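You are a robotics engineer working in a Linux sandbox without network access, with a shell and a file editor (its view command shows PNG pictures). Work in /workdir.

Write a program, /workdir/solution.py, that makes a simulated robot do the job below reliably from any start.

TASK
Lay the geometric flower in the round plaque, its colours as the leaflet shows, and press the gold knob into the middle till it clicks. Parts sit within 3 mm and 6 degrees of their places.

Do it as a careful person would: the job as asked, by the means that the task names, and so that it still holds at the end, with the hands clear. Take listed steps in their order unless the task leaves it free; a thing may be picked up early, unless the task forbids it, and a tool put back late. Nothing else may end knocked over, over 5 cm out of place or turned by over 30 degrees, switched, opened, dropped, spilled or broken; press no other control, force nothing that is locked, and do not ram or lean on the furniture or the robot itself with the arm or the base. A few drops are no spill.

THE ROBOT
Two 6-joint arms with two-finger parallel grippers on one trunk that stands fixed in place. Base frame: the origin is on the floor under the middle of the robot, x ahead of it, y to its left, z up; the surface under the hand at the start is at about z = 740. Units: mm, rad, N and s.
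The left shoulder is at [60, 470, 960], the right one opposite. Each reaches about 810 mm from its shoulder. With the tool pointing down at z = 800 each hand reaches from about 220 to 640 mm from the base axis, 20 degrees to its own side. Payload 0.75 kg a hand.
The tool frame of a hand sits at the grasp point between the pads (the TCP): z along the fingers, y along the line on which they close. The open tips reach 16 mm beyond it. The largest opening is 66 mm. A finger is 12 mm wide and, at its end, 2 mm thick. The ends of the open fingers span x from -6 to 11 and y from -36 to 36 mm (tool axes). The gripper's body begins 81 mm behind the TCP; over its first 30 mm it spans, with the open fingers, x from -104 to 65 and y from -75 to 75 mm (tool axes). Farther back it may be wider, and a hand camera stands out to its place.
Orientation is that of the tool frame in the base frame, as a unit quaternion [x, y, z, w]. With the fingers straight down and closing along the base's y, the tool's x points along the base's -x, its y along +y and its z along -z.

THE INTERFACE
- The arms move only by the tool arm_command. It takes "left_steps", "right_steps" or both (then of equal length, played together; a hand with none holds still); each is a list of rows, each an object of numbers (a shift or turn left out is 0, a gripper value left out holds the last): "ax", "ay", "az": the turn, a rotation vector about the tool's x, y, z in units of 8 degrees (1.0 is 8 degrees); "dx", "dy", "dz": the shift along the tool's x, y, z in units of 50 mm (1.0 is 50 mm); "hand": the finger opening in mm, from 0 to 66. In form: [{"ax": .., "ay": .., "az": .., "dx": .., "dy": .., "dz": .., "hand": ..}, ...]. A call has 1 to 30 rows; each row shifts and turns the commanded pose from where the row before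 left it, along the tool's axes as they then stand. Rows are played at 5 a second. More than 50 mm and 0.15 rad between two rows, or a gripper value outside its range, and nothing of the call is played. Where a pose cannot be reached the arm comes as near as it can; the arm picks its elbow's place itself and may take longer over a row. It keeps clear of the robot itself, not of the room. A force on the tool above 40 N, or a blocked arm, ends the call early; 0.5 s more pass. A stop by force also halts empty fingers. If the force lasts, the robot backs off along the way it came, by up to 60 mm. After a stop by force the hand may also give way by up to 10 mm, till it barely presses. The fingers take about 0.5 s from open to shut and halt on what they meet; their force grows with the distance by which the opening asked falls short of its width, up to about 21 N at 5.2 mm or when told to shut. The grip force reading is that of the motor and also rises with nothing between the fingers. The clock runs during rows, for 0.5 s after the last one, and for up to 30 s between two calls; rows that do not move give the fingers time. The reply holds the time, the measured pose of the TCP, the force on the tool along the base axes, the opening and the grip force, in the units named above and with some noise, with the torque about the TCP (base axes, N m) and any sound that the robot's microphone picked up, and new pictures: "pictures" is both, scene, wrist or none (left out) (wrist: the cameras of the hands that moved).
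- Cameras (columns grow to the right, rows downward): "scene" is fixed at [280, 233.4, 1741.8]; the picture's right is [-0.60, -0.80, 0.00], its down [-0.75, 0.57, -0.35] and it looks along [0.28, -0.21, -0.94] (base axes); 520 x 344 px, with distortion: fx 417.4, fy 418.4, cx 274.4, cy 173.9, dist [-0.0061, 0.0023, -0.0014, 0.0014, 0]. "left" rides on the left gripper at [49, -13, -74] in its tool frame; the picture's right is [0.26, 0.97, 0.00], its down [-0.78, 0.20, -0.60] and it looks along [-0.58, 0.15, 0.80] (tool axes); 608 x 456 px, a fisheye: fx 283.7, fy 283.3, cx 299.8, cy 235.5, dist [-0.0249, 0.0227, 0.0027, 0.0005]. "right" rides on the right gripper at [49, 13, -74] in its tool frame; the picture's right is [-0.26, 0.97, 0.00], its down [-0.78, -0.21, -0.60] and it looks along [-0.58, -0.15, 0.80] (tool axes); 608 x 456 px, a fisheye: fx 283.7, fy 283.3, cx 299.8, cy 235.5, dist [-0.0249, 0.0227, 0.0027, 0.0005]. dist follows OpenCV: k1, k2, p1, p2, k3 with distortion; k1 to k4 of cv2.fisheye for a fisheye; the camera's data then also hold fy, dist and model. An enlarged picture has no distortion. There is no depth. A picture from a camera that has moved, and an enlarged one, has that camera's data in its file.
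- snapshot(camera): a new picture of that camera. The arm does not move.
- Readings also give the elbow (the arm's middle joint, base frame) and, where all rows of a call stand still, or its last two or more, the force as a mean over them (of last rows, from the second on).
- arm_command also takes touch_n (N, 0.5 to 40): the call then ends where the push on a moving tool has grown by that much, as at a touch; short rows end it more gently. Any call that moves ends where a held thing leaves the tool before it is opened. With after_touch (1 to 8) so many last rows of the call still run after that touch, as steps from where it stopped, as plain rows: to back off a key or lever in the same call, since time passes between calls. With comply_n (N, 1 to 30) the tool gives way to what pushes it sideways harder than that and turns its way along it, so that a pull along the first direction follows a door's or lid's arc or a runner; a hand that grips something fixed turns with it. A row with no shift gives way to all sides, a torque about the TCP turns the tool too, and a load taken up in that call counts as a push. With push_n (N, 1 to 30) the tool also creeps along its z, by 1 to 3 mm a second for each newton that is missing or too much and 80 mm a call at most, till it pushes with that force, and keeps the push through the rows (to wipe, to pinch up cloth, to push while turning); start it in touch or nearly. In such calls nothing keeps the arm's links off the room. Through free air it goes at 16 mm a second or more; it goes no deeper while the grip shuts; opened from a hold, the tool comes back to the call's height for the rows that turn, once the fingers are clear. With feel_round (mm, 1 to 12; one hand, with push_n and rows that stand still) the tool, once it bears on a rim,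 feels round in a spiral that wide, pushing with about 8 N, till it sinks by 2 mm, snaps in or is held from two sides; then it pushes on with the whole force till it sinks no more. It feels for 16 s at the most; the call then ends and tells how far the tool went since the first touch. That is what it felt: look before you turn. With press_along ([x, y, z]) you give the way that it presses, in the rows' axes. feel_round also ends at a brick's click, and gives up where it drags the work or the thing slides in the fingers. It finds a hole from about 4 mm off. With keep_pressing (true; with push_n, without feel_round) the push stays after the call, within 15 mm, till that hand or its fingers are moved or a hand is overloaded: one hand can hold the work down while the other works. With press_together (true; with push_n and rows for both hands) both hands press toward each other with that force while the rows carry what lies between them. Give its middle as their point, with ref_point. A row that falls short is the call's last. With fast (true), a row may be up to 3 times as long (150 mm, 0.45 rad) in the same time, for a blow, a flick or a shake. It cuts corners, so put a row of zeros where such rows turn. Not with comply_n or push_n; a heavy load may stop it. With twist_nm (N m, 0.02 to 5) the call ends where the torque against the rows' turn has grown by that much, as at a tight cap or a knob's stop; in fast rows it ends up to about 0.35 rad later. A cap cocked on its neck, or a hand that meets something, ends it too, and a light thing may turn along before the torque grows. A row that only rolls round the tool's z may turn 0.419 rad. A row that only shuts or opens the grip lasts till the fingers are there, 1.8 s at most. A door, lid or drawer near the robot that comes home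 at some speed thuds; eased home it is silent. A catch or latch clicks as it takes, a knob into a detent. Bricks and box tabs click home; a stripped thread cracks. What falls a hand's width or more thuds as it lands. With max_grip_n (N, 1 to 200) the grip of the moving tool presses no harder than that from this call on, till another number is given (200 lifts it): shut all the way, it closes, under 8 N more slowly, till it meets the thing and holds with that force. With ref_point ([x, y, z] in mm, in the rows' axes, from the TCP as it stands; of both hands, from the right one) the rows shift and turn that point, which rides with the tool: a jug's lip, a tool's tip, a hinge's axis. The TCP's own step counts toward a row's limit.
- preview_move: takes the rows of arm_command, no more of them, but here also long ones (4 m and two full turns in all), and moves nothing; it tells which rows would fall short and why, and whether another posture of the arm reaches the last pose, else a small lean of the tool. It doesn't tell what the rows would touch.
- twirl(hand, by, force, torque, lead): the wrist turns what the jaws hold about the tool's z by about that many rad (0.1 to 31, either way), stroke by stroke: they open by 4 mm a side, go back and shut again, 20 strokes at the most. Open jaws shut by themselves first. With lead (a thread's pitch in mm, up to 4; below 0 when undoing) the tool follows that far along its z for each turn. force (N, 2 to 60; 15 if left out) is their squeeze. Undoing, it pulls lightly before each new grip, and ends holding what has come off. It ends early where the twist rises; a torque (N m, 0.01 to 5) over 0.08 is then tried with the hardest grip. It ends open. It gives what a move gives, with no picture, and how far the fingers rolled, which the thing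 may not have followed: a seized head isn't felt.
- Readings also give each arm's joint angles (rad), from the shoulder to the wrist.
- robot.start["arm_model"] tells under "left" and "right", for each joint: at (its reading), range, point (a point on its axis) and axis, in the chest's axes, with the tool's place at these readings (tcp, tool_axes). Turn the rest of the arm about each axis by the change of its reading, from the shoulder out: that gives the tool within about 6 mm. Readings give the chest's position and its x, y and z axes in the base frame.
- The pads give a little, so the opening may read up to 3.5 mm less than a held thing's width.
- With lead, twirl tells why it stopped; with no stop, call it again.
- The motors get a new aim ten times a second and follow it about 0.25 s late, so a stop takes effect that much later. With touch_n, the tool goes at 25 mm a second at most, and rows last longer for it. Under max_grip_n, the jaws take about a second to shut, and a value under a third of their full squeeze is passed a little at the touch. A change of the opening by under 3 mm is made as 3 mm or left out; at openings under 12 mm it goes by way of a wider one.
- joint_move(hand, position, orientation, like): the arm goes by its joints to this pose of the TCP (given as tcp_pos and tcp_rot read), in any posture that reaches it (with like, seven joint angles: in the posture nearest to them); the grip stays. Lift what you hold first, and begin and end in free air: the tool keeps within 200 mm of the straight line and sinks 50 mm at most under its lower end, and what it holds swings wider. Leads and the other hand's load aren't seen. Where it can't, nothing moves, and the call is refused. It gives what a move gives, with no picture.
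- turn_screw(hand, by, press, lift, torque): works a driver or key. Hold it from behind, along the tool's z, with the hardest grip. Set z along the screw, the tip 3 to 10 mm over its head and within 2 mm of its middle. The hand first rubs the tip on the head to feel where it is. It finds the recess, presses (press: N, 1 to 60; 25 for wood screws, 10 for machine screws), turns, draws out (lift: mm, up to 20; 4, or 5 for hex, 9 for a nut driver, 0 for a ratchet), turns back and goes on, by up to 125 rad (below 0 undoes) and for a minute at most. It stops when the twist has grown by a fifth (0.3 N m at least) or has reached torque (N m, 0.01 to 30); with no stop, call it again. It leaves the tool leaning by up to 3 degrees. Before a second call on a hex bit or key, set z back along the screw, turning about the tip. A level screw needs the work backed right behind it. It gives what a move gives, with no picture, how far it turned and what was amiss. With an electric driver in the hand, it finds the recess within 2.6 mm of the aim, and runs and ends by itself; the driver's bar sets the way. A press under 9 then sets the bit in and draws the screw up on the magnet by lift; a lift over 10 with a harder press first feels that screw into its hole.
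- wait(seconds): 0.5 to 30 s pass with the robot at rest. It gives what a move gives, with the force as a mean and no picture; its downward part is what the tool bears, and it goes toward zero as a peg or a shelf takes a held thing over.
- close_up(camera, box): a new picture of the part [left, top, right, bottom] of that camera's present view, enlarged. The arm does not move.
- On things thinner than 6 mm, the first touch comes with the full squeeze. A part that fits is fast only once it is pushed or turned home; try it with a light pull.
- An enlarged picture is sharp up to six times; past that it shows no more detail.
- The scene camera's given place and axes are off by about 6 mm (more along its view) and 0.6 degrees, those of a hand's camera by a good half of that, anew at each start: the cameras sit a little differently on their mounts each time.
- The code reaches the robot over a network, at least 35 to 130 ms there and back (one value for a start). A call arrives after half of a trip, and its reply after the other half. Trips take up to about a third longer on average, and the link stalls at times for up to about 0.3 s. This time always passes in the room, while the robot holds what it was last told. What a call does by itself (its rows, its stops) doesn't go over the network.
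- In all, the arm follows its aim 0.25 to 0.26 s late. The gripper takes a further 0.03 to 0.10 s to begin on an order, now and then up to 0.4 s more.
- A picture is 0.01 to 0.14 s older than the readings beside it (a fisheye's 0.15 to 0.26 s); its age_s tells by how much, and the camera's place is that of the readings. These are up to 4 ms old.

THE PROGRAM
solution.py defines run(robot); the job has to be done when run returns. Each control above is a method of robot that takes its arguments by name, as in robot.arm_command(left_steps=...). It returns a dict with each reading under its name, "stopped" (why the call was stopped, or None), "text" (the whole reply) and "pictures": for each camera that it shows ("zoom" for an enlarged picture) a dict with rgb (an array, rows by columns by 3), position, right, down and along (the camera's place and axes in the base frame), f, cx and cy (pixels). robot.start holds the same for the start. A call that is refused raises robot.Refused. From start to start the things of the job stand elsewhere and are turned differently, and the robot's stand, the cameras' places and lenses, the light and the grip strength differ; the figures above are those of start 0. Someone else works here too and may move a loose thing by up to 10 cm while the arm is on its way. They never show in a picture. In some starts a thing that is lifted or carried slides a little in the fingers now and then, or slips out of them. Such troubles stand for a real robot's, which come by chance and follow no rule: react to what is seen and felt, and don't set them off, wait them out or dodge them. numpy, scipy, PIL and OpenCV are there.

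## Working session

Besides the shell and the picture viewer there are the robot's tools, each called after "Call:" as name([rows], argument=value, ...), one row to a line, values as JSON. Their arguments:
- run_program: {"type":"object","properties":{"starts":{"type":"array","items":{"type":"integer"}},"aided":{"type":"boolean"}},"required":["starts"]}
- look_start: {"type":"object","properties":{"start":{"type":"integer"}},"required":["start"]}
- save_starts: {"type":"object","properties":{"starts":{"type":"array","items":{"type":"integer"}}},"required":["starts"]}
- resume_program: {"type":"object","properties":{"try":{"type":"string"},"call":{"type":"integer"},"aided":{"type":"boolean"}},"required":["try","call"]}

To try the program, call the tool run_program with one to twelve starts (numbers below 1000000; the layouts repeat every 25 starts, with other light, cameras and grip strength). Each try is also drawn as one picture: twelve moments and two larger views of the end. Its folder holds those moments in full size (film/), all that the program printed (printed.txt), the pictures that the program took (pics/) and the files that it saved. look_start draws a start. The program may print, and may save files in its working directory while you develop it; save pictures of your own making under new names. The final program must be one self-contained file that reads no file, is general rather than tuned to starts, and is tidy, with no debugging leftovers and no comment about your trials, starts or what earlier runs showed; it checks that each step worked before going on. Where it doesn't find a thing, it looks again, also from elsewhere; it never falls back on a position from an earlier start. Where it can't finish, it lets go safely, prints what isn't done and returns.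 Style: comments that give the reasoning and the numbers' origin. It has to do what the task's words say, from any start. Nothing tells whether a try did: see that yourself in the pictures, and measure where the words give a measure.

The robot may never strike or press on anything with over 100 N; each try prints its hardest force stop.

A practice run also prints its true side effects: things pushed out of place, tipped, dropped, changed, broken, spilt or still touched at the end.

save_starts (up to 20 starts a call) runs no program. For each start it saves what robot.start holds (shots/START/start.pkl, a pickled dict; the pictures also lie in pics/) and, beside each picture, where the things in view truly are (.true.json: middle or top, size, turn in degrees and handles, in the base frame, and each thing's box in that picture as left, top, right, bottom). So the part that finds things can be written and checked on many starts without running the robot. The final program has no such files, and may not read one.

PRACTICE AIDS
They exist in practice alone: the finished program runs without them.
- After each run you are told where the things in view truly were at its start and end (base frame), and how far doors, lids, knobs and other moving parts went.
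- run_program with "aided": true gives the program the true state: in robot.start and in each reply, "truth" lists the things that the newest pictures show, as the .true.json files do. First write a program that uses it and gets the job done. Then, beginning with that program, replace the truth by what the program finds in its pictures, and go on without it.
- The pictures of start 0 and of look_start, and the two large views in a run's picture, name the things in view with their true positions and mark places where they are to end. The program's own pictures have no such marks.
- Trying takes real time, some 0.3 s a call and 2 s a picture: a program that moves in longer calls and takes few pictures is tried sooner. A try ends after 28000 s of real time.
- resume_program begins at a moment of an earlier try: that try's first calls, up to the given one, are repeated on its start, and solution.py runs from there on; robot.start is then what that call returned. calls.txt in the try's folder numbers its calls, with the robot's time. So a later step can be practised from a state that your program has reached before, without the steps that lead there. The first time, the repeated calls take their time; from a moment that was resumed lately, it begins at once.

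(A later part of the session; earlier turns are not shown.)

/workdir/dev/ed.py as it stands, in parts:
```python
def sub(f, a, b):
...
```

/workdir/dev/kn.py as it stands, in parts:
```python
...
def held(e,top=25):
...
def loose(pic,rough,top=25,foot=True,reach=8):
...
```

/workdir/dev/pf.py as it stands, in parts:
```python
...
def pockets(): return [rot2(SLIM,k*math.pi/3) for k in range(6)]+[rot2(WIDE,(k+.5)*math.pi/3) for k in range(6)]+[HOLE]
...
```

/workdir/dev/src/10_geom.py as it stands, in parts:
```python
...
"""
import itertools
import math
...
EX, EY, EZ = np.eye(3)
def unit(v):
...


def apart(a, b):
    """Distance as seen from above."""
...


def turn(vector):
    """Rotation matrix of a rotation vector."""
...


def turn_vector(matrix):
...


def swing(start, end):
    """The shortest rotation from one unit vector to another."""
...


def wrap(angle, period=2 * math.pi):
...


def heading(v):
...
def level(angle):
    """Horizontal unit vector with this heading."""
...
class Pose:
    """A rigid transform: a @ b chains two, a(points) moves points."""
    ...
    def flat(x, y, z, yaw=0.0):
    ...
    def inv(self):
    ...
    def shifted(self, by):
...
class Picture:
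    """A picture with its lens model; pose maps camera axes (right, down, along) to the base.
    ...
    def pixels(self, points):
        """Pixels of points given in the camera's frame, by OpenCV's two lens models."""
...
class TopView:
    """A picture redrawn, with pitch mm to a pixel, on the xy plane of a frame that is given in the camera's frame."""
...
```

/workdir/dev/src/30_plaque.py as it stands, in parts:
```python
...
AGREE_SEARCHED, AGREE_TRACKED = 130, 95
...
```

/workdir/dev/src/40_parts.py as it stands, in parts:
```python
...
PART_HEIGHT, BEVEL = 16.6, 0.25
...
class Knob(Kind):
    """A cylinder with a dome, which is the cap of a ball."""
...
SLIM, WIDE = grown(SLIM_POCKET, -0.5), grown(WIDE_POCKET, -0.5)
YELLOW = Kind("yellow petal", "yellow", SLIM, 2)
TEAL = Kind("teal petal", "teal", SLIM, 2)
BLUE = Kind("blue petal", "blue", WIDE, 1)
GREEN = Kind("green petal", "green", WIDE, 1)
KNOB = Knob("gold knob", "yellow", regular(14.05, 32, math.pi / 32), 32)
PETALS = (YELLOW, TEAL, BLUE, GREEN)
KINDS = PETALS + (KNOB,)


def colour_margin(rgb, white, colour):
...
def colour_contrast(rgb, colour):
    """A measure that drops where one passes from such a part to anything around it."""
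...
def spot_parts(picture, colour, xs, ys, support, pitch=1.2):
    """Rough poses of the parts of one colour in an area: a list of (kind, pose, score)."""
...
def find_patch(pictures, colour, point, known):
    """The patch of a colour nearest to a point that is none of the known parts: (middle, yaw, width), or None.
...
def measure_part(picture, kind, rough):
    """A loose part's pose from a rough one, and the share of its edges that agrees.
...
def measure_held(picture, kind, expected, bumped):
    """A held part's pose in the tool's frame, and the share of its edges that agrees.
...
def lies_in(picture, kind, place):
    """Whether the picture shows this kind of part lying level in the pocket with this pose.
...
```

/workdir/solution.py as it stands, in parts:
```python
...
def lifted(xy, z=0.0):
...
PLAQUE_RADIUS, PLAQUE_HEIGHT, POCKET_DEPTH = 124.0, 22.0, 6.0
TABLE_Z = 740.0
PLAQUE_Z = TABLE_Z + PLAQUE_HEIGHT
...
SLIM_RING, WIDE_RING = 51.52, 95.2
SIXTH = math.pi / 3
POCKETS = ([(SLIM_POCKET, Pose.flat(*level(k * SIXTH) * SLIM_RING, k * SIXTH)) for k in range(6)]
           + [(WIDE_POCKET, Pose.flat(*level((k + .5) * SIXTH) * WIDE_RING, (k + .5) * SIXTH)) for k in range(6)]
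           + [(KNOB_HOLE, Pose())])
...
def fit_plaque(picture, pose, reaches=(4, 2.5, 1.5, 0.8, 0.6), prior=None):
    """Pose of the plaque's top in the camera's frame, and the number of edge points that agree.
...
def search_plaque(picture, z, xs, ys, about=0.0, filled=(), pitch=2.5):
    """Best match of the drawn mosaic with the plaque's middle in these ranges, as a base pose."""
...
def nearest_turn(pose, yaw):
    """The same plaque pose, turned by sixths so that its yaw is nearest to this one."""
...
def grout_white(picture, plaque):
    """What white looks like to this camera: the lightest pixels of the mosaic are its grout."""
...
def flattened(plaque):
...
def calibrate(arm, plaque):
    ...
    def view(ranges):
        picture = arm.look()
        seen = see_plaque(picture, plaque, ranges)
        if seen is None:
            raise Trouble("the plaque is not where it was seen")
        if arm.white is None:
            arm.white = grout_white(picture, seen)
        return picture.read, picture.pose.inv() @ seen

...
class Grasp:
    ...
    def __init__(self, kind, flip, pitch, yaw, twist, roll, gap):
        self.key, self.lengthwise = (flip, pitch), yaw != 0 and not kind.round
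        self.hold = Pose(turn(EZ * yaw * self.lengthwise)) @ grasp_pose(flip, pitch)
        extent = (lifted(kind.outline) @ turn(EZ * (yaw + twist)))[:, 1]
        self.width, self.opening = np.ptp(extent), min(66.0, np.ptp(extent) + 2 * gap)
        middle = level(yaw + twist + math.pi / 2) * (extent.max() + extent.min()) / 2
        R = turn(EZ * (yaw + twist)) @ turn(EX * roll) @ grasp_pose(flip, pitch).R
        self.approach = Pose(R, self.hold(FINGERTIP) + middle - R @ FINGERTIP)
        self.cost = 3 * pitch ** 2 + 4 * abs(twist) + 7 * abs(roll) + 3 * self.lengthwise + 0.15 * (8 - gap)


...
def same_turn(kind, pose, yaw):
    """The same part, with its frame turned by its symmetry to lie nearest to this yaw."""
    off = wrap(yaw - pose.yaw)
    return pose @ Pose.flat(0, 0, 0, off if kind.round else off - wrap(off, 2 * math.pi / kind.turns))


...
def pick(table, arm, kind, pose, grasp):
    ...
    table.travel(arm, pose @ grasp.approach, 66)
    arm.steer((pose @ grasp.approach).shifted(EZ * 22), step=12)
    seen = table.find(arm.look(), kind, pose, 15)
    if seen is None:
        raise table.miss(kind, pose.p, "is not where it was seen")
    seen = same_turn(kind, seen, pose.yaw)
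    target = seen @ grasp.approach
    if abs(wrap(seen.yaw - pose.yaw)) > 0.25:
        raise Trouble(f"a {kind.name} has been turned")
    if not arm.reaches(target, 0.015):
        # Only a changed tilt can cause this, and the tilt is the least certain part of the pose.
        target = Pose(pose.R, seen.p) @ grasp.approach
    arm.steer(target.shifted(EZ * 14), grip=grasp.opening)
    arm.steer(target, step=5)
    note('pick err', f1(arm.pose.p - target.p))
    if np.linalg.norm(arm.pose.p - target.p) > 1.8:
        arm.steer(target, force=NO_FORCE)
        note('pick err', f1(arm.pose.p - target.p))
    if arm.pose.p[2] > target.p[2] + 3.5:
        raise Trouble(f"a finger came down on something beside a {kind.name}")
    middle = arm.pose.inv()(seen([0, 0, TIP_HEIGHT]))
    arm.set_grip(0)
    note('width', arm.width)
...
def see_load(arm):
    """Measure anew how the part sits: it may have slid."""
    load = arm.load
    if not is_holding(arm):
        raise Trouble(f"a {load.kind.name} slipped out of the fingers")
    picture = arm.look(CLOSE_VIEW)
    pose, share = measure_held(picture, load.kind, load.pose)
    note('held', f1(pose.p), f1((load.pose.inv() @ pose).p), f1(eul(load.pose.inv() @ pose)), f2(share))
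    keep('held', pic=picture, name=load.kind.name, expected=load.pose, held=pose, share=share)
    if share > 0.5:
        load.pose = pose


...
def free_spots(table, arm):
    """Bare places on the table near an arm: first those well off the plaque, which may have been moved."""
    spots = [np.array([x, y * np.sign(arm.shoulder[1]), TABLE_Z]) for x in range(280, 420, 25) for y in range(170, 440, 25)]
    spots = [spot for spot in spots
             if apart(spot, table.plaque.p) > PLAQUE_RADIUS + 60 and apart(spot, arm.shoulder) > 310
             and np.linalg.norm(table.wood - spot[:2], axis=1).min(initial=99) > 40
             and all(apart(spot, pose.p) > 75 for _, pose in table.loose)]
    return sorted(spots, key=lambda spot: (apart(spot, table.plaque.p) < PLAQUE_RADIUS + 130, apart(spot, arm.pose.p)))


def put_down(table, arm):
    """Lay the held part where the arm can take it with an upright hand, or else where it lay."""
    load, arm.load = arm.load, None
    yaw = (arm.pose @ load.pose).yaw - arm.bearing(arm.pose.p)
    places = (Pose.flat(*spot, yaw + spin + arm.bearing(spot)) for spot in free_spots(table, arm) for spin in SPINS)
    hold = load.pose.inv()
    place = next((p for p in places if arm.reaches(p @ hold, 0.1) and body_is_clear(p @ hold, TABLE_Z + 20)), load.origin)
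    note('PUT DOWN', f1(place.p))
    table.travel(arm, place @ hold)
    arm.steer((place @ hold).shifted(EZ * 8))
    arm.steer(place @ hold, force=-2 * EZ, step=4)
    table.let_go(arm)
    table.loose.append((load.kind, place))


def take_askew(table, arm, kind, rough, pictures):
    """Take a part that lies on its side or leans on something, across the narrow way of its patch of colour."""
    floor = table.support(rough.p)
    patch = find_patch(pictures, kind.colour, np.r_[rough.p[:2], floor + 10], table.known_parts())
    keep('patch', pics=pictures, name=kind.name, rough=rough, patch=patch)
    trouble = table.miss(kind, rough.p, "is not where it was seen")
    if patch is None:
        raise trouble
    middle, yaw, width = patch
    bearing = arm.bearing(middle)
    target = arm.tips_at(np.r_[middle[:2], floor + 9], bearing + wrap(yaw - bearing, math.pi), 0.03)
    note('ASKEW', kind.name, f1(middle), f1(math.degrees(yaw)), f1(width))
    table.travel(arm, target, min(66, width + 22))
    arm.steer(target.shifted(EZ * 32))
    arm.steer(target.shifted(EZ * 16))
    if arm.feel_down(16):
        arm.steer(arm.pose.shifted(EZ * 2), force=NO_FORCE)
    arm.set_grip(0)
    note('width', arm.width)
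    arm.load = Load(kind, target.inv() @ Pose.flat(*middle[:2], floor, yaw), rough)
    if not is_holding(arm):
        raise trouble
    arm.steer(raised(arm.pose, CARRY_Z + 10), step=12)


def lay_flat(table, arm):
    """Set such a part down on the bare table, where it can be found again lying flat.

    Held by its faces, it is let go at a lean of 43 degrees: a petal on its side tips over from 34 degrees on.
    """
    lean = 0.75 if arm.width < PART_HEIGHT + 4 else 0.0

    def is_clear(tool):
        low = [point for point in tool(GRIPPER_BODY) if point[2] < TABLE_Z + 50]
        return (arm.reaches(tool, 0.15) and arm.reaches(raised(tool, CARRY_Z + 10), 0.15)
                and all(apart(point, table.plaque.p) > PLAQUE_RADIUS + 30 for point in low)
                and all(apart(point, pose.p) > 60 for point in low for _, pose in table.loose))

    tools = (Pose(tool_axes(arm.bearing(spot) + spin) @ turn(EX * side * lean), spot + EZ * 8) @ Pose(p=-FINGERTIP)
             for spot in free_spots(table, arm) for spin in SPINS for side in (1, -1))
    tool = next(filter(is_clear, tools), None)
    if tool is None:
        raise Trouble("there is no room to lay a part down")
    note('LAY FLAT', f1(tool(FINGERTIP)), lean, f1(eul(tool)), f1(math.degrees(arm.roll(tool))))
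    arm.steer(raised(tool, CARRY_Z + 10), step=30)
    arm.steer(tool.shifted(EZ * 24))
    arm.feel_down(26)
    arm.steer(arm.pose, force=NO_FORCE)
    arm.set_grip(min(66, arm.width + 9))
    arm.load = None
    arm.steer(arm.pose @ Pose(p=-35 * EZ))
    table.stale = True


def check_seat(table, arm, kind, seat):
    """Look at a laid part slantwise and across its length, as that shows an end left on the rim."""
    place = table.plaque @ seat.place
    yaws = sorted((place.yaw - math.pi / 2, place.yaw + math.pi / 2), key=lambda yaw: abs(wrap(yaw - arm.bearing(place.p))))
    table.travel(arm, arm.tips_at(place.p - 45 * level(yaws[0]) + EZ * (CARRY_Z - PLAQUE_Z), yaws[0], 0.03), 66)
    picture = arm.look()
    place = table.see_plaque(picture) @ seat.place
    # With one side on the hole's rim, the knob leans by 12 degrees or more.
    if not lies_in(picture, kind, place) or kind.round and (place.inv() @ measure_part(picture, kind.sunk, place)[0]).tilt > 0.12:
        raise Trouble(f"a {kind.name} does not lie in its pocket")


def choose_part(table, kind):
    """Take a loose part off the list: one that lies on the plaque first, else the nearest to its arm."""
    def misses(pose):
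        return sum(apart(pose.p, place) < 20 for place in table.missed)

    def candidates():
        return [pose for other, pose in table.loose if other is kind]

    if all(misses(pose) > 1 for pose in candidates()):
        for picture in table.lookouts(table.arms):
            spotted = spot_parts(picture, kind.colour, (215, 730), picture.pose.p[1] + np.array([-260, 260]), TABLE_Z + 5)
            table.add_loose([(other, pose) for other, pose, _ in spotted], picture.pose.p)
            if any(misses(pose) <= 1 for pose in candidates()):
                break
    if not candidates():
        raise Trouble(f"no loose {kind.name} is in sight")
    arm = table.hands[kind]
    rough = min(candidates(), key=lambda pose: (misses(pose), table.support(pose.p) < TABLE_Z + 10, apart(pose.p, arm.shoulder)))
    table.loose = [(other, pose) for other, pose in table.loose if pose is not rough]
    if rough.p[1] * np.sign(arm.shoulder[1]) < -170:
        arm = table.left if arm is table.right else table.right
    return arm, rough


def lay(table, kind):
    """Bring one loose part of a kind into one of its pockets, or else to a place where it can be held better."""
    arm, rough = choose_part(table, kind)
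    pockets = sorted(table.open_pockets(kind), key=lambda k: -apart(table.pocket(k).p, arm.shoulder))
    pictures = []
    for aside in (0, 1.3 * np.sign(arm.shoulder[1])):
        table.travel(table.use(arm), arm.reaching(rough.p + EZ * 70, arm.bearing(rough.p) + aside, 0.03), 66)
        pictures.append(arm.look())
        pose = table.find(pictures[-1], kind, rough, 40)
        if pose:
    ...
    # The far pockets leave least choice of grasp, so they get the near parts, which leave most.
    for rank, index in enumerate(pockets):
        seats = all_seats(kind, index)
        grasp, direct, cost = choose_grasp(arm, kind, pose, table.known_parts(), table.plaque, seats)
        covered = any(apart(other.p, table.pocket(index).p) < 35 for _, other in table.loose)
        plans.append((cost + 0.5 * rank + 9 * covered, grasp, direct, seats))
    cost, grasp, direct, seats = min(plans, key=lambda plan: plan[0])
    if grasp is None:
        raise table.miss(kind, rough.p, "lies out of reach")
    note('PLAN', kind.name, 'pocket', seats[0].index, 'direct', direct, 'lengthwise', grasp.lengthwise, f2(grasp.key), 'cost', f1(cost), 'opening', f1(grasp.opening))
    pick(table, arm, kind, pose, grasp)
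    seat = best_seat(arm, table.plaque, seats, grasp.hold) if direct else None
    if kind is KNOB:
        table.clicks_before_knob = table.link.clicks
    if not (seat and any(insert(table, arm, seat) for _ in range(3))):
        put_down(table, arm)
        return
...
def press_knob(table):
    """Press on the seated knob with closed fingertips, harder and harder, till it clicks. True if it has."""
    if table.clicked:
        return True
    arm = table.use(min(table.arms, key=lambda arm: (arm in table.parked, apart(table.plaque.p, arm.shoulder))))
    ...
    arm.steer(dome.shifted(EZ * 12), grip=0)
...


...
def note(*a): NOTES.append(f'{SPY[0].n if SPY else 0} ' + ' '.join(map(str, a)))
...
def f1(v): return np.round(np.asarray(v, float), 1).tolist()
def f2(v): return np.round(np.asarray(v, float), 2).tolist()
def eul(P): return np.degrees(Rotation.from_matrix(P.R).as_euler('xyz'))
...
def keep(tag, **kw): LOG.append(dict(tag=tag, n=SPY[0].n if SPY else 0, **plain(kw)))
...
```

```bash
cd /workdir/dev/src
sed -i 's/^import itertools/import functools\nimport itertools/' 10_geom.py
cat > 50_arm.py <<'EOF'
# ---------------------------------------------------------------- The arms

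class Trouble(Exception):
    """A step did not go as planned."""


# A fit to a picture that shows something quite different can end in a numeric error; that is one more failed look.
FAULTS = (Trouble, ArithmeticError, LookupError, ValueError, cv2.error)


class Link:
    """The robot's controls, with an ear on every reply."""

    def __init__(self, robot):
        self.robot, self.start, self.clicks = robot, robot.start, 0

    def call(self, control, **arguments):
        try:
            reply = getattr(self.robot, control)(**arguments)
        except self.robot.Refused as refusal:
            raise Trouble(f"the robot refused a call: {refusal}") from refusal
        self.clicks += len(re.findall(r"heard:.*(?:snap|click)", reply["text"]))
        return reply

    def picture(self, camera, box, white):
        if box is None:
            return Picture(self.call("snapshot", camera=camera)["pictures"][camera], white)
        return Picture(self.call("close_up", camera=camera, box=[int(v) for v in box])["pictures"]["zoom"], white)


POINTING_DOWN = np.diag([-1.0, 1.0, -1.0])
FINGERTIP = np.array([0.0, 0.0, 16.0])
# Outer points of the hand in the tool's frame, from its data: the fingers' rails, the camera, the box opposite
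# to it, and the wrist.
GRIPPER_BODY = np.array([(x, y * side, z) for side in (-1, 1) for x, y, z in (
    (25, 75, -81), (-25, 75, -81), (65, 25, -74), (-104, 30, -100), (40, 40, -160), (-40, 40, -160))])
# The robot does not let its hands into this corner before its own stand.
STAND_FRONT, STAND_TOP = 172.0, 875.0
# N mm per rad of each joint. At the tool they make 2.3 N/mm upward, 1 N/mm outward and only 0.3 N/mm sideways.
STIFFNESS = 1e3 * np.array([80, 330, 300, 30, 115, 30])
NO_FORCE = np.zeros(3)


def tool_axes(yaw, fingers=-EZ):
    """Tool orientation with the fingers along a vector and the camera looking toward yaw."""
    return swing(-EZ, fingers) @ turn(EZ * yaw) @ POINTING_DOWN


def tool_yaw(R):
    return heading(-(swing(R[:, 2], -EZ) @ R)[:, 0])


class Arm:
    """One arm, with three poses of its tool: the aim that it was sent, the reading, and the true pose.

    The reading differs from the aim by the joints' sag and friction, which steer makes up for. The true pose
    differs from the reading by errors: six joint offsets and a shift, then the camera's turn and shift on its mount.
    """

    def __init__(self, link, side):
        self.link, self.side = link, side
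        start = link.start
        model = start["arm_model"][side]
        points = np.array(model["point"])
        self.shoulder = points[1] + start["chest position"]
        self.sign = np.sign(self.shoulder[1])
        self.upper, self.fore, self.hand = np.linalg.norm(np.diff([*points[1::2][:3], model["tcp"]], axis=0), axis=1)
        upper_arm = unit(points[3] - points[1])
        self.lowest_elbow = math.asin(upper_arm[2]) - (model["range"][1][1] - model["at"][1])
        self.errors = np.zeros(15)
        self.white = self.load = None
        self.take(start)
        # slack tells, from -1 to 1, where in its band of friction each joint stands.
        self.aim, self.slack, self.sag = self.read, np.zeros(6), np.zeros(6)
        self.mount = self.read.inv() @ Picture(start["pictures"][side]).pose

    def take(self, reply):
        self.read = Pose(Rotation.from_quat(reply[self.side + "_tcp_rot"]).as_matrix(), reply[self.side + "_tcp_pos"])
        self.width = reply[self.side + "_width"]
        self.force = np.array(reply[self.side + "_contact_force"])

    def wrist(self, pose):
        return pose.p - self.hand * pose.R[:, 2]

    def stretch(self, pose):
        return np.linalg.norm(self.wrist(pose) - self.shoulder)

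    def bearing(self, point):
        return heading(np.asarray(point)[:2] - self.shoulder[:2])

    def roll(self, pose):
        return wrap(tool_yaw(pose.R) - self.bearing(self.wrist(pose)))

    def joints(self, pose):
        """A point and the direction of each joint's axis, with the elbow up."""
        wrist = self.wrist(pose)
        span = self.stretch(pose)
        out = (wrist - self.shoulder) / span
        across = unit(np.cross(EZ, out))
        along = min((span ** 2 + self.upper ** 2 - self.fore ** 2) / (2 * span), self.upper - 1)
        elbow = self.shoulder + along * out + math.sqrt(self.upper ** 2 - along ** 2) * np.cross(out, across)
        forearm, fingers = unit(wrist - elbow), pose.R[:, 2]
        return [(self.shoulder, EZ), (self.shoulder, across), (elbow, across),
                (wrist, forearm), (wrist, unit(np.cross(forearm, fingers))), (wrist, fingers)]

    def reaches(self, pose, margin):
        """Whether the joints can bring the tool to this true pose; margin is an angle left to their stops."""
        read = self.reading(pose)
        if self.stretch(read) > self.upper + self.fore - 8 - 200 * margin or abs(self.roll(read)) > 2.9 - 3 * margin:
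            return False
        body = read(GRIPPER_BODY)
        if ((body[:, 0] < STAND_FRONT) & (body[:, 2] < STAND_TOP)).any():
            return False
        _, (_, across), (elbow, _), (_, forearm), (_, wrist_axis), (_, fingers) = self.joints(read)
        bend = math.atan2(np.cross(forearm, fingers) @ across, forearm @ fingers)
        spin = heading(wrist_axis @ read.R[:, [1, 0]])
        # With the fingers in line with the forearm, two of the wrist's joints fall together.
        if not 0.2 + margin < bend < 2.0 or abs(spin) > 3.0 - 3 * margin:
            return False
        return math.asin((elbow[2] - self.shoulder[2]) / self.upper) > self.lowest_elbow + 0.01 + margin

    def reaching(self, point, yaw, margin, least=0.0):
        """A tool pose at this point that leans outward no more than it has to; yaw None looks outward."""
        out = self.bearing(point)
        for lean in np.arange(least, 0.8, 0.035):
            fingers = math.sin(lean) * level(out) - math.cos(lean) * EZ
            pose = Pose(tool_axes(out if yaw is None else yaw, fingers), point)
            if self.reaches(pose, margin):
                return pose
        raise Trouble(f"a place is beyond the {self.side} arm's reach")

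    def tips_at(self, point, yaw, margin):
        """The same, with the fingertips at the point."""
        pose = self.reaching(point + EZ * FINGERTIP[2], yaw, margin + 0.01)
        return pose.shifted(point - pose(FINGERTIP))

    def jacobian(self, read):
        return np.array([np.r_[np.cross(axis, read.p - point), axis] for point, axis in self.joints(read)]).T

    def joint_changes(self, start, end):
        """How far each joint turns from a pose to one nearby."""
        return np.linalg.solve(self.jacobian(start), np.r_[end.p - start.p, turn_vector(end.R @ start.R.T)])

    def bent(self, read, angles):
        """The pose after each joint has turned by a small angle."""
        fix = Pose()
        for (point, axis), angle in zip(self.joints(read), angles):
            R = turn(axis * angle)
            fix = fix @ Pose(R, point - R @ point)
        return fix @ read

    def dead_band(self, read):
        """How far each joint trails its aim by friction; at the shoulder this grows with the arm's leverage."""
        return np.array([0.002, 2.8e-5 * apart(read.p, self.shoulder), 0.005, 0.002, 0.002, 0.002])

    def true(self, read, errors=None):
        errors = self.errors if errors is None else errors
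        return self.bent(read, errors[:6]).shifted(errors[6:9])

    def reading(self, pose):
        read = pose
        for _ in range(3):
            read = read @ self.true(read).inv() @ pose
        return read

    def camera_mount(self, errors):
        return Pose(turn(errors[9:12]) @ self.mount.R, self.mount.p + errors[12:15])

    @property
    def pose(self):
        return self.true(self.read)

    @property
    def lag(self):
        return self.read.p - self.aim.p

    def route(self, start, end, step):
        """Poses on a straight line; the roll is blended against the arm's plane, so never through its stop."""
        roll = self.roll(start)
        rolled = self.roll(end) - roll
        lean = turn_vector(swing(start.R[:, 2], end.R[:, 2]))
        swung = wrap(self.bearing(self.wrist(end)) - self.bearing(self.wrist(start))) + rolled
        count = math.ceil(max(1, np.linalg.norm(end.p - start.p) / step, math.hypot(swung, *lean) / 0.115))
        poses = []
        for s in np.arange(1, count + 1) / count:
            p, fingers = start.p + s * (end.p - start.p), turn(s * lean) @ start.R[:, 2]
            poses.append(Pose(tool_axes(self.bearing(p - self.hand * fingers) + roll + s * rolled, fingers), p))
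        return poses

    def rows(self, aims):
        """Rows of arm_command that lead through these aims, one a row unless that passes 50 mm or 0.15 rad."""
        rows, last = [], self.aim
        for aim in aims:
            step = last.inv() @ aim
            spin = turn_vector(step.R)
            parts = math.ceil(max(1, np.linalg.norm(spin) / 0.145, np.linalg.norm(step.p) / 48))
            for k in range(parts):
                values = np.r_[turn(-spin * k / parts) @ step.p / 50, np.degrees(spin) / 8] / parts
                rows.append(dict(zip(("dx", "dy", "dz", "ax", "ay", "az"), map(float, values))))
            last = aim
        return rows

    def move(self, pose, step=35, grip=None, rest=0):
        """Send the aim to a pose, for moves in free air where a centimetre does not matter."""
        play({self: self.route(self.aim, self.reading(pose), step)}, grip, rest)
        if rest:
            self.learn_sag(1)

    def steer(self, *poses, force=None, step=8, grip=None):
        """Bring the tool itself, not just its aim, through these poses; force is what it shall push with there.

        The force comes from the joints' own give, so the tool moves on by force / stiffness if nothing holds it.
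        """
        reads, aims, slack = [self.read], [], self.slack
        for pose in poses:
            reads += self.route(reads[-1], self.reading(pose), step)
        for last, read in zip(reads, reads[1:]):
            # A joint that has to turn by more than a milliradian is dragged to the far side of its band.
            slack = np.clip(slack - self.joint_changes(last, read) / 0.001, -1, 1)
            bend = 0 if force is None else self.jacobian(read)[:3].T @ force / STIFFNESS
            aims.append(self.bent(read, bend - self.sag - slack * self.dead_band(read)))
        play({self: aims}, grip, rest=3)
        keep('steer', side=self.side, goal=reads[-1], start=reads[0], read=self.read, aim=self.aim, force=force, stretch=self.stretch(reads[-1]), F=self.force)
        if force is None:
            self.learn_sag(0.6)

    def learn_sag(self, weight):
        """In free air, what friction does not explain of the lag is sag; 0.05 rad is more than any payload makes."""
        sag = self.joint_changes(self.aim, self.read) - self.slack * self.dead_band(self.read)
        self.sag += weight * (sag / max(1, abs(sag).max() / 0.05) - self.sag)

    def feel_down(self, most):
        """After a move downward, go on down till the hand stops following; False if it met nothing.

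        The arm gives by 1 mm for 2.3 N, so steps of 4 mm end with a push of 6 to 15 N.
        """
        for _ in range(math.ceil(most / 4)):
            height = self.read.p[2]
            play({self: [self.aim.shifted(-4 * EZ)]}, rest=3)
            note('feel', f1(height - self.read.p[2]), f1(self.force))
            if height - self.read.p[2] < 1.5:
                return True
        return False

    def set_grip(self, width):
        play({self: []}, min(66, width), rest=2)

    def look(self, box=None):
        """A picture of the hand's camera; its pose is the true one as far as it is known."""
        picture = self.link.picture(self.side, box, self.white)
        picture.read = picture.pose @ self.mount.inv()
        picture.tool = self.true(picture.read)
        picture.pose = picture.tool @ self.camera_mount(self.errors)
        return picture


def play(moves, grip=None, rest=0):
    """Send one arm or both through their aims; rest rows of standing still let them catch up."""
    rows = {arm: arm.rows(aims) for arm, aims in moves.items()}
    count = max(map(len, rows.values())) + rest
    for arm_rows in rows.values():
        arm_rows += [{"dx": 0.0} for _ in range(count - len(arm_rows))]
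        if grip is not None:
            arm_rows[0]["hand"] = float(grip)
    link = next(iter(moves)).link
    for k in range(0, count, 30):
        reply = link.call("arm_command", **{arm.side + "_steps": rows[arm][k:k + 30] for arm in moves})
        for arm in moves:
            arm.take(reply)
        if reply["stopped"] or "out of reach" in reply["text"]:
            # After a stop, the next rows count from where the hand is.
            for arm in moves:
                arm.aim = arm.read
            raise Trouble(reply["stopped"] or "a hand fell short of its way")
    for arm, aims in moves.items():
        for aim in aims:
            arm.slack = np.clip(arm.slack - arm.joint_changes(arm.aim, aim) / arm.dead_band(aim), -1, 1)
            arm.aim = aim
EOF
cat > 55_calib.py <<'EOF'
def fit_errors(arm, views, plaque, touch=None):
    """The arm's errors that make all views agree on one plaque pose, and put the tips on it at the touch.

    The spreads follow the robot's data: a few degrees in all, a few millimetres, 0.4 degrees for the camera.
    A view of the plaque is good to 0.5 mm and 0.1 degrees.
    """
    spread = np.r_[[0.04] * 6, [6.0] * 3, 0.007, 0.007, 0.001, [3.0] * 3]

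    def misses(errors):
        mount, out = arm.camera_mount(errors), []
        for read, seen in views:
            camera = arm.true(read, errors) @ mount
            expected = plaque @ seen.inv()
            out += [(camera.p - expected.p) / 0.5, turn_vector(camera.R @ expected.R.T) / 0.002]
        if touch:
            out.append([(mount @ touch).inv()(FINGERTIP)[2] / 0.1])
        return np.concatenate(out + [errors / spread])

    fit = least_squares(misses, arm.errors, x_scale=spread, loss="soft_l1", f_scale=2)
    note(arm.side, 'dq', f2(np.degrees(fit.x[:6])), 'shift', f1(fit.x[6:9]), 'cam', f2(np.degrees(fit.x[9:12])), f1(fit.x[12:]), 'res', f1(abs(fit.fun[:6 * len(views)].reshape(-1, 6)).max(0)))
    if abs(fit.fun[:6 * len(views)]).max() > 8:
        raise Trouble("the views of the plaque do not agree")
    return fit.x


def calibrate(arm, plaque):
    """Find where the hand and its camera truly are, from six views of the plaque and one touch on it."""
    def view(spans):
        picture = arm.look()
        seen = see_plaque(picture, plaque, spans)
        if seen is None:
            raise Trouble("the plaque is not where it was seen")
        if arm.white is None:
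            arm.white = grout_white(picture, seen)
        return picture.read, picture.pose.inv() @ seen

    arm.errors = np.zeros(15)
    bearing = arm.bearing(plaque.p)
    out, side = level(bearing), level(bearing + math.pi / 2)
    middle = plaque.p - out * max(0, apart(plaque.p, arm.shoulder) - 545)  # as far out as the hand stays upright
    views = []
    # The views differ in every joint, most of all in the roll, which tells the camera's mount from the wrist.
    for ahead, aside, height, roll, lean in ((-40, 0, 130, 0, 0), (0, 60, 90, -2, 0), (20, 0, 80, 0, 0.25),
                                             (0, -60, 90, 2, 0), (-70, 0, 70, 0.6, -0.1), (0, 0, 70, -0.6, 0)):
        point = middle + ahead * out + aside * side + height * EZ
        point[0] = max(point[0], 300)
        arm.move(arm.reaching(point, bearing + roll, 0.03, lean), grip=66, rest=3)
        views.append(view((30, 15)))
    arm.errors = fit_errors(arm, views, plaque)
    # The views leave the fingertips' height open by about 7 mm, as the camera's mount is not exact.
    # They are set down on the olive ring, which has flat tiles 30 mm wide between the pockets.
    spots = [p for p in (plaque(89 * level(k * SIXTH)) for k in range(6)) if p[0] > 300]
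    spot = min(spots, key=lambda p: apart(p, arm.shoulder))
    top = arm.tips_at(spot, heading(plaque.p - spot), 0.1)
    arm.steer(top.shifted(EZ * 35), top.shifted(EZ * 10), step=15, grip=20)
    if not arm.feel_down(28):
        raise Trouble("the fingers did not touch the plaque")
    note('pressed', f1(arm.pose.p - top.p), f1(arm.lag), f1(arm.force))
    _, touch = view((0, 10))
    arm.move(top.shifted(EZ * 70), grip=66)
    arm.errors = fit_errors(arm, views, plaque, touch)
EOF
cat > 60_scene.py <<'EOF'
# ---------------------------------------------------------------- The view from above

# The stretch of table in which things are looked for: all that the arms can reach.
WORK_X = (215, 730)
BOARD_Z = TABLE_Z + 5  # parts lie on boards 6 mm thick, or half off them


class SceneCamera:
    """The fixed camera. Its given pose is put right once, by the plaque lying level on the table."""

    def __init__(self, link):
        self.link, self.fix, self.white = link, Pose(), None
        self.whole = Picture(link.start["pictures"]["scene"])

    def look(self, points=None):
        """The whole view, or the part around these points enlarged."""
        box = None
        if points is not None:
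            uv = self.whole.pixels((self.fix @ self.whole.pose).inv()(points))
            size = np.array(self.whole.rgb.shape[1::-1])
            low = np.clip(uv.min(0), 0, size - 40)
            box = np.r_[low, np.clip(uv.max(0), low + 40, size)]
        picture = self.link.picture("scene", box, self.white)
        picture.pose = self.fix @ picture.pose
        return picture

    def area(self, xs, ys):
        return self.look(np.array([(x, y, TABLE_Z + 14) for x in xs for y in ys]))

    def plaque(self, yaw, filled):
        """The plaque's pose, with a yaw near this one, and an enlarged picture of it; or None."""
        rough = search_plaque(self.look(), PLAQUE_Z, np.array([250, 700]), np.array([-280, 320]), yaw, filled)
        picture = self.area(*(rough.p[k] + np.array([-135, 135]) for k in (0, 1)))
        pose, agree = fit_plaque(picture, picture.pose.inv() @ rough, (6, 5, 4, 4, 2.5, 1.5, 0.8, 0.6))
        seen = picture.pose @ pose
        note('scene plaque', agree, f1(seen.p), f1(eul(seen)))
        if agree < AGREE_SEARCHED or seen.tilt > 0.1 or abs(seen.p[2] - PLAQUE_Z) > 45:
            return None
        # From a metre off, the distance is the least certain: the plaque is slid along the view to its known height.
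        view = seen.p - picture.pose.p
        plaque = flattened(seen.shifted(view * (PLAQUE_Z - seen.p[2]) / view[2]))
        if self.white is None:
            picture.white = self.white = grout_white(picture, seen)
            self.fix = plaque @ seen.inv()
        # In the picture handed on, the plaque lies exactly at the pose that is reported.
        picture.pose = plaque @ pose.inv()
        return plaque, picture

    def parts(self):
        """All parts in view, as (kind, rough pose), best first, from three enlarged and overlapping strips."""
        found = []
        for middle in (-370, 0, 370):
            ys = middle - 230, middle + 230
            picture = self.area(WORK_X, ys)
            for petal in PETALS:
                found += spot_parts(picture, petal.colour, WORK_X, ys, BOARD_Z)
        parts = []
        for kind, pose, _ in sorted(found, key=lambda f: -f[2]):
            if all(apart(pose.p, other.p) > SAME_PLACE for _, other in parts):
                parts.append((kind, pose))
        return parts

    def wood(self, plaque):
        """Points of the boards, which are redder and less blue than the table."""
        picture = self.look()
        view = TopView(picture, picture.pose.inv() @ Pose.flat(0, 0, BOARD_Z), (230, 730), (-480, 560), 5.0)
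        r, g, b = np.moveaxis(np.log(view.rgb / self.white + 0.04), -1, 0)
        off_plaque = np.linalg.norm(view.xy - plaque.p[:2], axis=2) > PLAQUE_RADIUS + 8
        mask = ((r - g > 0.06) & (b - g < -0.12) & off_plaque).astype(np.uint8)
        return view.xy[cv2.morphologyEx(mask, cv2.MORPH_OPEN, np.ones((4, 4))) > 0]


def parking_poses(arm, eye):
    """Folded poses of an arm, first those that hide least of the work from the eye."""
    work = np.array([[530, 330], [530, 110], [530, -110], [530, -330], [370, 0]])

    def hidden(pose):
        elbow = arm.joints(pose)[2][0]
        points = np.array([pose.p, pose([-104, 0, -95]), arm.wrist(pose), (elbow + arm.wrist(pose)) / 2, elbow])
        shadow = eye + (points - eye) * (eye[2] - TABLE_Z) / np.maximum(eye[2] - points[:, 2:], 1)
        return np.maximum(0, 300 - np.linalg.norm(shadow[:, None, :2] - work, axis=2)).sum()

    bearings = -arm.sign * np.radians([0, 25, 50, 70])
    return sorted((Pose(tool_axes(b), arm.shoulder + 220 * level(b) + EZ * 80) for b in bearings), key=hidden)
EOF
python3 - <<'EOF'
import sys; sys.path.insert(0,'..')
from ed import sub
sub('40_parts.py','''KINDS = PETALS + (KNOB,)
''','''KINDS = PETALS + (KNOB,)
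SAME_PLACE = SLIM[:, 1].max() * 2 - 1  # two parts cannot lie nearer to each other than a slim petal is wide
''')
EOF
cat > 62_leaflet.py <<'EOF'
# The leaflet leans against the wall behind the work. This plane only serves to undo the slant of the view:
# the flower is searched for all over it. Its print is 93 mm across, the plaque 248.
LEAFLET_X, LEAFLET_Z, LEAFLET_LEAN = 808.0, 873.0, 0.56
PAGE_X, PAGE_Y = (-190, 60), (-340, 340)
PRINT_SCALE = 93 / 248


def leaflet_plane(y, yaw=0.0):
    """A frame on the page, with x up the page: the print lies in it as the plaque lies before the robot."""
    return Pose(turn(EZ * yaw) @ turn(EY * (LEAFLET_LEAN - math.pi / 2)), (LEAFLET_X, y, LEAFLET_Z))


def printed_flower(yaw, pitch):
    """How dark the finished flower is printed: white paper, pale mosaic, strong parts."""
    scale = PRINT_SCALE / pitch
    half = int(1.06 * PLAQUE_RADIUS * scale)
    image = np.zeros((2 * half + 1, 2 * half + 1), np.uint8)
    cv2.circle(image, (half, half), round(PLAQUE_RADIUS * scale), 80, -1, cv2.LINE_AA)
    for outline, place in POCKETS:
        corners = (Pose.flat(0, 0, 0, yaw) @ place)(lifted(outline))[:, :2] * scale + half
        cv2.fillConvexPoly(image, np.int32(16 * corners), 200, cv2.LINE_AA, 4)
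    return image.astype(np.float32)


def read_flower(picture, y, pitch=1.5):
    """The leaflet's finished flower as its turn and the kind of part in each pocket, or None."""
    matches = []
    for leaflet_yaw in np.arange(-5, 6) * 0.05:
        view = TopView(picture, picture.pose.inv() @ leaflet_plane(y, leaflet_yaw), PAGE_X, PAGE_Y, pitch)
        dark = -np.log(view.rgb.min(2) + 8)
        for yaw in np.arange(12) * SIXTH / 12:
            drawn = printed_flower(yaw, pitch)
            _, score, _, corner = cv2.minMaxLoc(cv2.matchTemplate(dark, drawn, cv2.TM_CCOEFF_NORMED))
            matches.append((score, view, yaw, np.add(corner, len(drawn) // 2)))
    score, view, yaw, middle = max(matches, key=lambda match: match[0])
    spots = Pose.flat(*middle, 0, yaw)([place.p * PRINT_SCALE / pitch for _, place in POCKETS[:12]])
    colours = np.array([cv2.getRectSubPix(view.rgb, (3, 3), (x, y)).mean((0, 1)) for x, y, _ in spots])
    kinds = []
    for ring, (first, second) in ((colours[:6], (YELLOW, TEAL)), (colours[6:], (BLUE, GREEN))):
        likeness = colour_contrast(ring, first.colour) - colour_contrast(ring, second.colour)
        ranked = np.sort(likeness)
        note('leaflet', f2(score), f1(math.degrees(yaw)), f1(view.place(*middle)), f2(likeness))
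        # There are three parts of each colour, so the ring has to fall into two clear threes.
        if score < 0.5 or ranked[3] - ranked[2] < max(0.3, 0.4 * np.ptp(ranked)):
            return None
        kinds += [first if value > ranked[2] else second for value in likeness]
    return yaw, kinds + [KNOB]
EOF
cat > 65_grasp.py <<'EOF'
# ---------------------------------------------------------------- Ways to take a part and to put it in

# The fingertips end this far over a part's bottom, so they stay 2.5 mm over the plaque when it is in its pocket.
TIP_HEIGHT = POCKET_DEPTH + 2.5
# Points of an open finger, from its pad outward: it tapers from 9 mm to 3 mm over its last 26 mm.
FINGER = np.array([(x, y, z) for x in (-7, 2, 11) for z, thick in ((16, 3), (8, 5), (0, 7), (-10, 9))
                   for y in (0, thick)], float)


def grasp_pose(flip, pitch):
    """The tool in a part's frame: pads on its flats, leaning along its length."""
    R = turn(EY * pitch) @ tool_axes(flip)
    return Pose(R, EZ * (TIP_HEIGHT + 3 * abs(math.sin(pitch))) - R @ FINGERTIP)


class Grasp:
    """A way to take a part: the tool in the part's frame as it comes, and once the pads have squared the part.

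    twist and roll are what the pads have to square; gap is the room beside each open finger.
    The cost is 0 for an upright, square grasp with 8 mm of room, and about 3 for one that is just tolerable.
    """

    def __init__(self, kind, flip, pitch, yaw, twist, roll, gap):
        self.key, self.lengthwise = (flip, pitch), yaw != 0 and not kind.round
        self.hold = Pose(turn(EZ * yaw * self.lengthwise)) @ grasp_pose(flip, pitch)
        extent = (lifted(kind.outline) @ turn(EZ * (yaw + twist)))[:, 1]
        self.opening = min(66.0, np.ptp(extent) + 2 * gap)
        middle = level(yaw + twist + math.pi / 2) * (extent.max() + extent.min()) / 2
        R = turn(EZ * (yaw + twist)) @ turn(EX * roll) @ grasp_pose(flip, pitch).R
        self.approach = Pose(R, self.hold(FINGERTIP) + middle - R @ FINGERTIP)
        self.cost = 3 * pitch ** 2 + 4 * abs(twist) + 7 * abs(roll) + 3 * self.lengthwise + 0.15 * (8 - gap)


@functools.lru_cache(maxsize=None)
def all_grasps(kind):
    """Cheapest first. A petal turns square between closing pads from 20 degrees off.

    Its pointed ends give no such hold: taken lengthwise, it is only carried to a better place.
    """
    flips, pitches = (0, math.pi), np.radians(np.arange(-48, 49, 4))
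    if kind is KNOB:
        # The camera is kept 25 degrees or more off the knob's axis, so that the rim shows how it is held.
        ways, flips, pitches = [(yaw, 0, 0) for yaw in np.arange(18) * math.pi / 9], (0,), pitches[pitches < 0.1]
    else:
        ways = ([(0, twist, roll) for twist in (0, -0.17, 0.17, -0.35, 0.35) for roll in (0, -0.17, 0.17)]
                + [(math.pi / 2, 0, roll) for roll in (0, -0.12, 0.12)])
    choices = itertools.product(flips, pitches, ways, (8, 4.5))
    return sorted((Grasp(kind, flip, pitch, *way, gap) for flip, pitch, way, gap in choices), key=lambda g: g.cost)


def body_is_clear(tool, top):
    return tool(GRIPPER_BODY)[:, 2].min() > top


def finger_room(tool, opening, parts):
    """Least sideways distance between the open fingers and these parts."""
    points = tool(np.vstack([(FINGER + [0, opening / 2, 0]) * [1, side, 1] for side in (-1, 1)]))
    room = 99.0
    for kind, pose in parts:
        local = pose.inv()(points)
        local = local[local[:, 2] < kind.height + 4]
        room = ((local[:, None, :2] - kind.outline) * kind.normals).sum(2).max(1).min(initial=room)
    return room


class Seat:
    """A part's way into a pocket: pointed end first, like a foot into a shoe. nose is that end's side of x.

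    The pocket leaves 0.5 mm a side, and the arm comes to rest about 1 mm from where it is sent. But held
    back by 4 mm, a dipped point has over 2 mm of room a side; pushed forward, it is centred by the pocket's
    corner, and as the part comes level its sides follow.
    """

    def __init__(self, kind, index, yaw, nose):
        self.index, self.nose = index, nose
        self.place = POCKETS[index][1] @ Pose.flat(0, 0, 0, yaw)
        self.length = (kind.outline[:, 0] * nose).max()
        # With the point 4.5 mm deep, the part's widest place then meets the rim.
        self.tilt = min(0.15, 4.5 / (self.length + 5))
        self.back = 3.0 if kind.round else 4.0

    def pose(self, tilt, back, depth):
        """The part in the plaque's frame, with these shares of the tilt and the way back, and its point so deep."""
        point = [self.nose * (self.length - self.back * back), 0, -depth]
        tipped = Pose(turn(EY * self.nose * self.tilt * tilt), point)
        return self.place @ tipped @ Pose(p=[-self.nose * self.length, 0, 0])


def all_seats(kind, index):
    """The knob may go in at each sixth of a turn: the fingers then stand between the petals' points."""
    if kind.turns == 1:
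        return [Seat(kind, index, 0, -1)]
    turns = 6 if kind is KNOB else 2
    return [Seat(kind, index, k * 2 * math.pi / turns, nose) for k in range(turns) for nose in (-1, 1)]


def strain(arm, tool):
    """The cost of a nearly straight elbow, with which the arm follows its aim badly."""
    return 0.02 * max(0, arm.stretch(tool) - 570)


def best_seat(arm, plaque, seats, hold):
    """The seat that a part, held like this, can be brought into with the hand most upright; or None."""
    best, least = None, math.inf
    for seat in seats:
        tools = [plaque @ seat.pose(*stage) @ hold for stage in ((1, 1, 3), (0, 0, POCKET_DEPTH))]
        cost = max(math.pi - tool.tilt + strain(arm, tool) for tool in tools) + 0.05 * abs(arm.roll(tools[1]))
        if cost < least and all(body_is_clear(tool, PLAQUE_Z + 20) and arm.reaches(tool, 0.06) for tool in tools):
            best, least = seat, cost
    return best


def choose_grasp(arm, kind, pose, others, plaque, seats):
    """The cheapest grasp, whether it leads straight into a seat (else the part is laid down nearer), and its cost."""
    leads, best = {}, (None, False, 99.0)
    others = [(other, place) for other, place in others if apart(place.p, pose.p) < 90]
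    for grasp in all_grasps(kind):
        if grasp.cost >= best[2]:
            break
        tool = pose @ grasp.approach
        if not (body_is_clear(tool, TABLE_Z + 28) and arm.reaches(tool, 0.03)):
            continue
        if not grasp.lengthwise and grasp.key not in leads:
            leads[grasp.key] = best_seat(arm, plaque, seats, grasp.hold) is not None
        direct = not grasp.lengthwise and leads[grasp.key]
        squeeze = max(0, 4 - finger_room(tool, grasp.opening, others))
        cost = grasp.cost + 3 * (not direct) + strain(arm, tool) + 0.6 * squeeze
        if cost < best[2]:
            best = grasp, direct, cost
    return best
EOF
cat > 70_job.py <<'EOF'
# ---------------------------------------------------------------- What is known of the table

# At this height of the fingertips, a held part passes 13 mm over one that lies loose on the plaque.
CARRY_Z = PLAQUE_Z + 38


def raised(pose, z):
    """A tool pose moved straight up or down so that its fingertips are at this height."""
    return pose.shifted(EZ * (z - pose(FINGERTIP)[2]))


class Table:
    """The arms, the cameras, and what is known of the things on the table."""

    def __init__(self, robot):
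        self.link = Link(robot)
        self.arms = self.left, self.right = Arm(self.link, "left"), Arm(self.link, "right")
        self.scene = SceneCamera(self.link)
        self.parked = {}  # arm: which of its parking poses it is in
        self.plaque = self.home = self.goal = None  # where the plaque is, was found, and is worked on
        self.pattern = []  # the kind of part that belongs in each pocket
        self.hands = {}  # kind: the arm that lays it
        self.seated = set()  # the pockets in which the right part has been seen
        self.clicks_before_knob = math.inf
        self.loose, self.wood = [], np.zeros((0, 2))
        self.missed = []  # places where a part was looked for in vain
        self.draws, self.drawn = 0, 0  # how often the plaque was to be drawn in, and was
        self.stale = True  # whether things may have moved since the last look from above

    @property
    def clicked(self):
        """Whether a click was heard since the knob came to its hole."""
        return self.link.clicks > self.clicks_before_knob

    def pocket(self, index):
        return self.plaque @ POCKETS[index][1]

    def open_pockets(self, kind):
        return [k for k, wanted in enumerate(self.pattern) if wanted is kind and k not in self.seated]

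    def is_laid(self, pose):
        return any(apart(pose.p, self.pocket(k).p) < SAME_PLACE / 2 for k in self.seated)

    def known_parts(self):
        return self.loose + [(self.pattern[k].sunk, self.pocket(k)) for k in self.seated]

    def support(self, point):
        """Height of what a loose part lies on, to within 6 mm."""
        return PLAQUE_Z - 2 if apart(point, self.plaque.p) < PLAQUE_RADIUS else BOARD_Z

    def other(self, arm):
        return self.right if arm is self.left else self.left

    def lift(self, arm):
        if arm.pose(FINGERTIP)[2] < CARRY_Z - 4:
            arm.steer(raised(arm.pose, CARRY_Z), step=12)

    def let_go(self, arm):
        """Take the load off the arm, so that it doesn't spring aside, open a little, and rise."""
        if arm.pose(FINGERTIP)[2] < CARRY_Z - 4:
            arm.steer(arm.pose, force=NO_FORCE)
        if arm.width > 5:
            arm.set_grip(arm.width + 7)
        arm.load = None
        self.lift(arm)

    def park(self, arm, choice=0):
        if self.parked.get(arm) == choice:
            return
        self.lift(arm)
        home = parking_poses(arm, self.scene.whole.pose.p)[choice]
        # Never lower than the start on the way: beside the table there may be furniture.
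        above = home.shifted(EZ * max(0, arm.aim.p[2] - home.p[2]))
        play({arm: arm.route(arm.aim, above, 45) + [home]}, grip=66, rest=2)
        self.parked[arm] = choice

    def unpark(self, arm):
        """Come forward high over the table's edge, clear of the robot's stand."""
        if self.parked.pop(arm, None) is not None:
            point = np.array([380, 0.6 * arm.shoulder[1], TABLE_Z + 200])
            arm.move(Pose(tool_axes(arm.bearing(point)), point), step=45, rest=2)

    def use(self, arm):
        """Clear the way for this arm."""
        self.park(self.other(arm))
        self.unpark(arm)
        return arm

    def travel(self, arm, pose, grip=None):
        """Over everything on the table to a point above this pose."""
        self.lift(arm)
        arm.steer(raised(pose, max(pose(FINGERTIP)[2], CARRY_Z)), step=35, grip=grip)

    def lookouts(self):
        """Pictures from high above the table by the hands' cameras, for what the scene camera misses."""
        for arm in self.arms:
            for x, y in ((340, 110), (430, 330), (330, 290)):
                self.lift(self.use(arm))
                arm.move(arm.reaching(np.array([x, y * arm.sign, TABLE_Z + 210]), 0.0, 0.06), grip=66, rest=3)
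                yield arm.look()

    def find_plaque(self):
        """The plaque and a picture of it: from above with the arms folded in several ways, else by a hand's camera."""
        yaw = self.plaque.yaw if self.plaque else 0.0
        for choice in range(4):
            for arm in self.arms:
                self.park(arm, choice)
            found = self.scene.plaque(yaw, self.seated)
            if found:
                return found
        for picture in self.lookouts():
            middle = Pose.flat(np.mean(WORK_X), picture.pose.p[1], PLAQUE_Z, yaw)
            seen = see_plaque(picture, middle, (np.ptp(WORK_X) / 2,), self.seated)
            if seen:
                picture.pose = flattened(seen) @ seen.inv() @ picture.pose
                for arm in self.arms:
                    self.park(arm)
                if self.scene.white is None:
                    self.scene.white = grout_white(self.scene.look(), flattened(seen))
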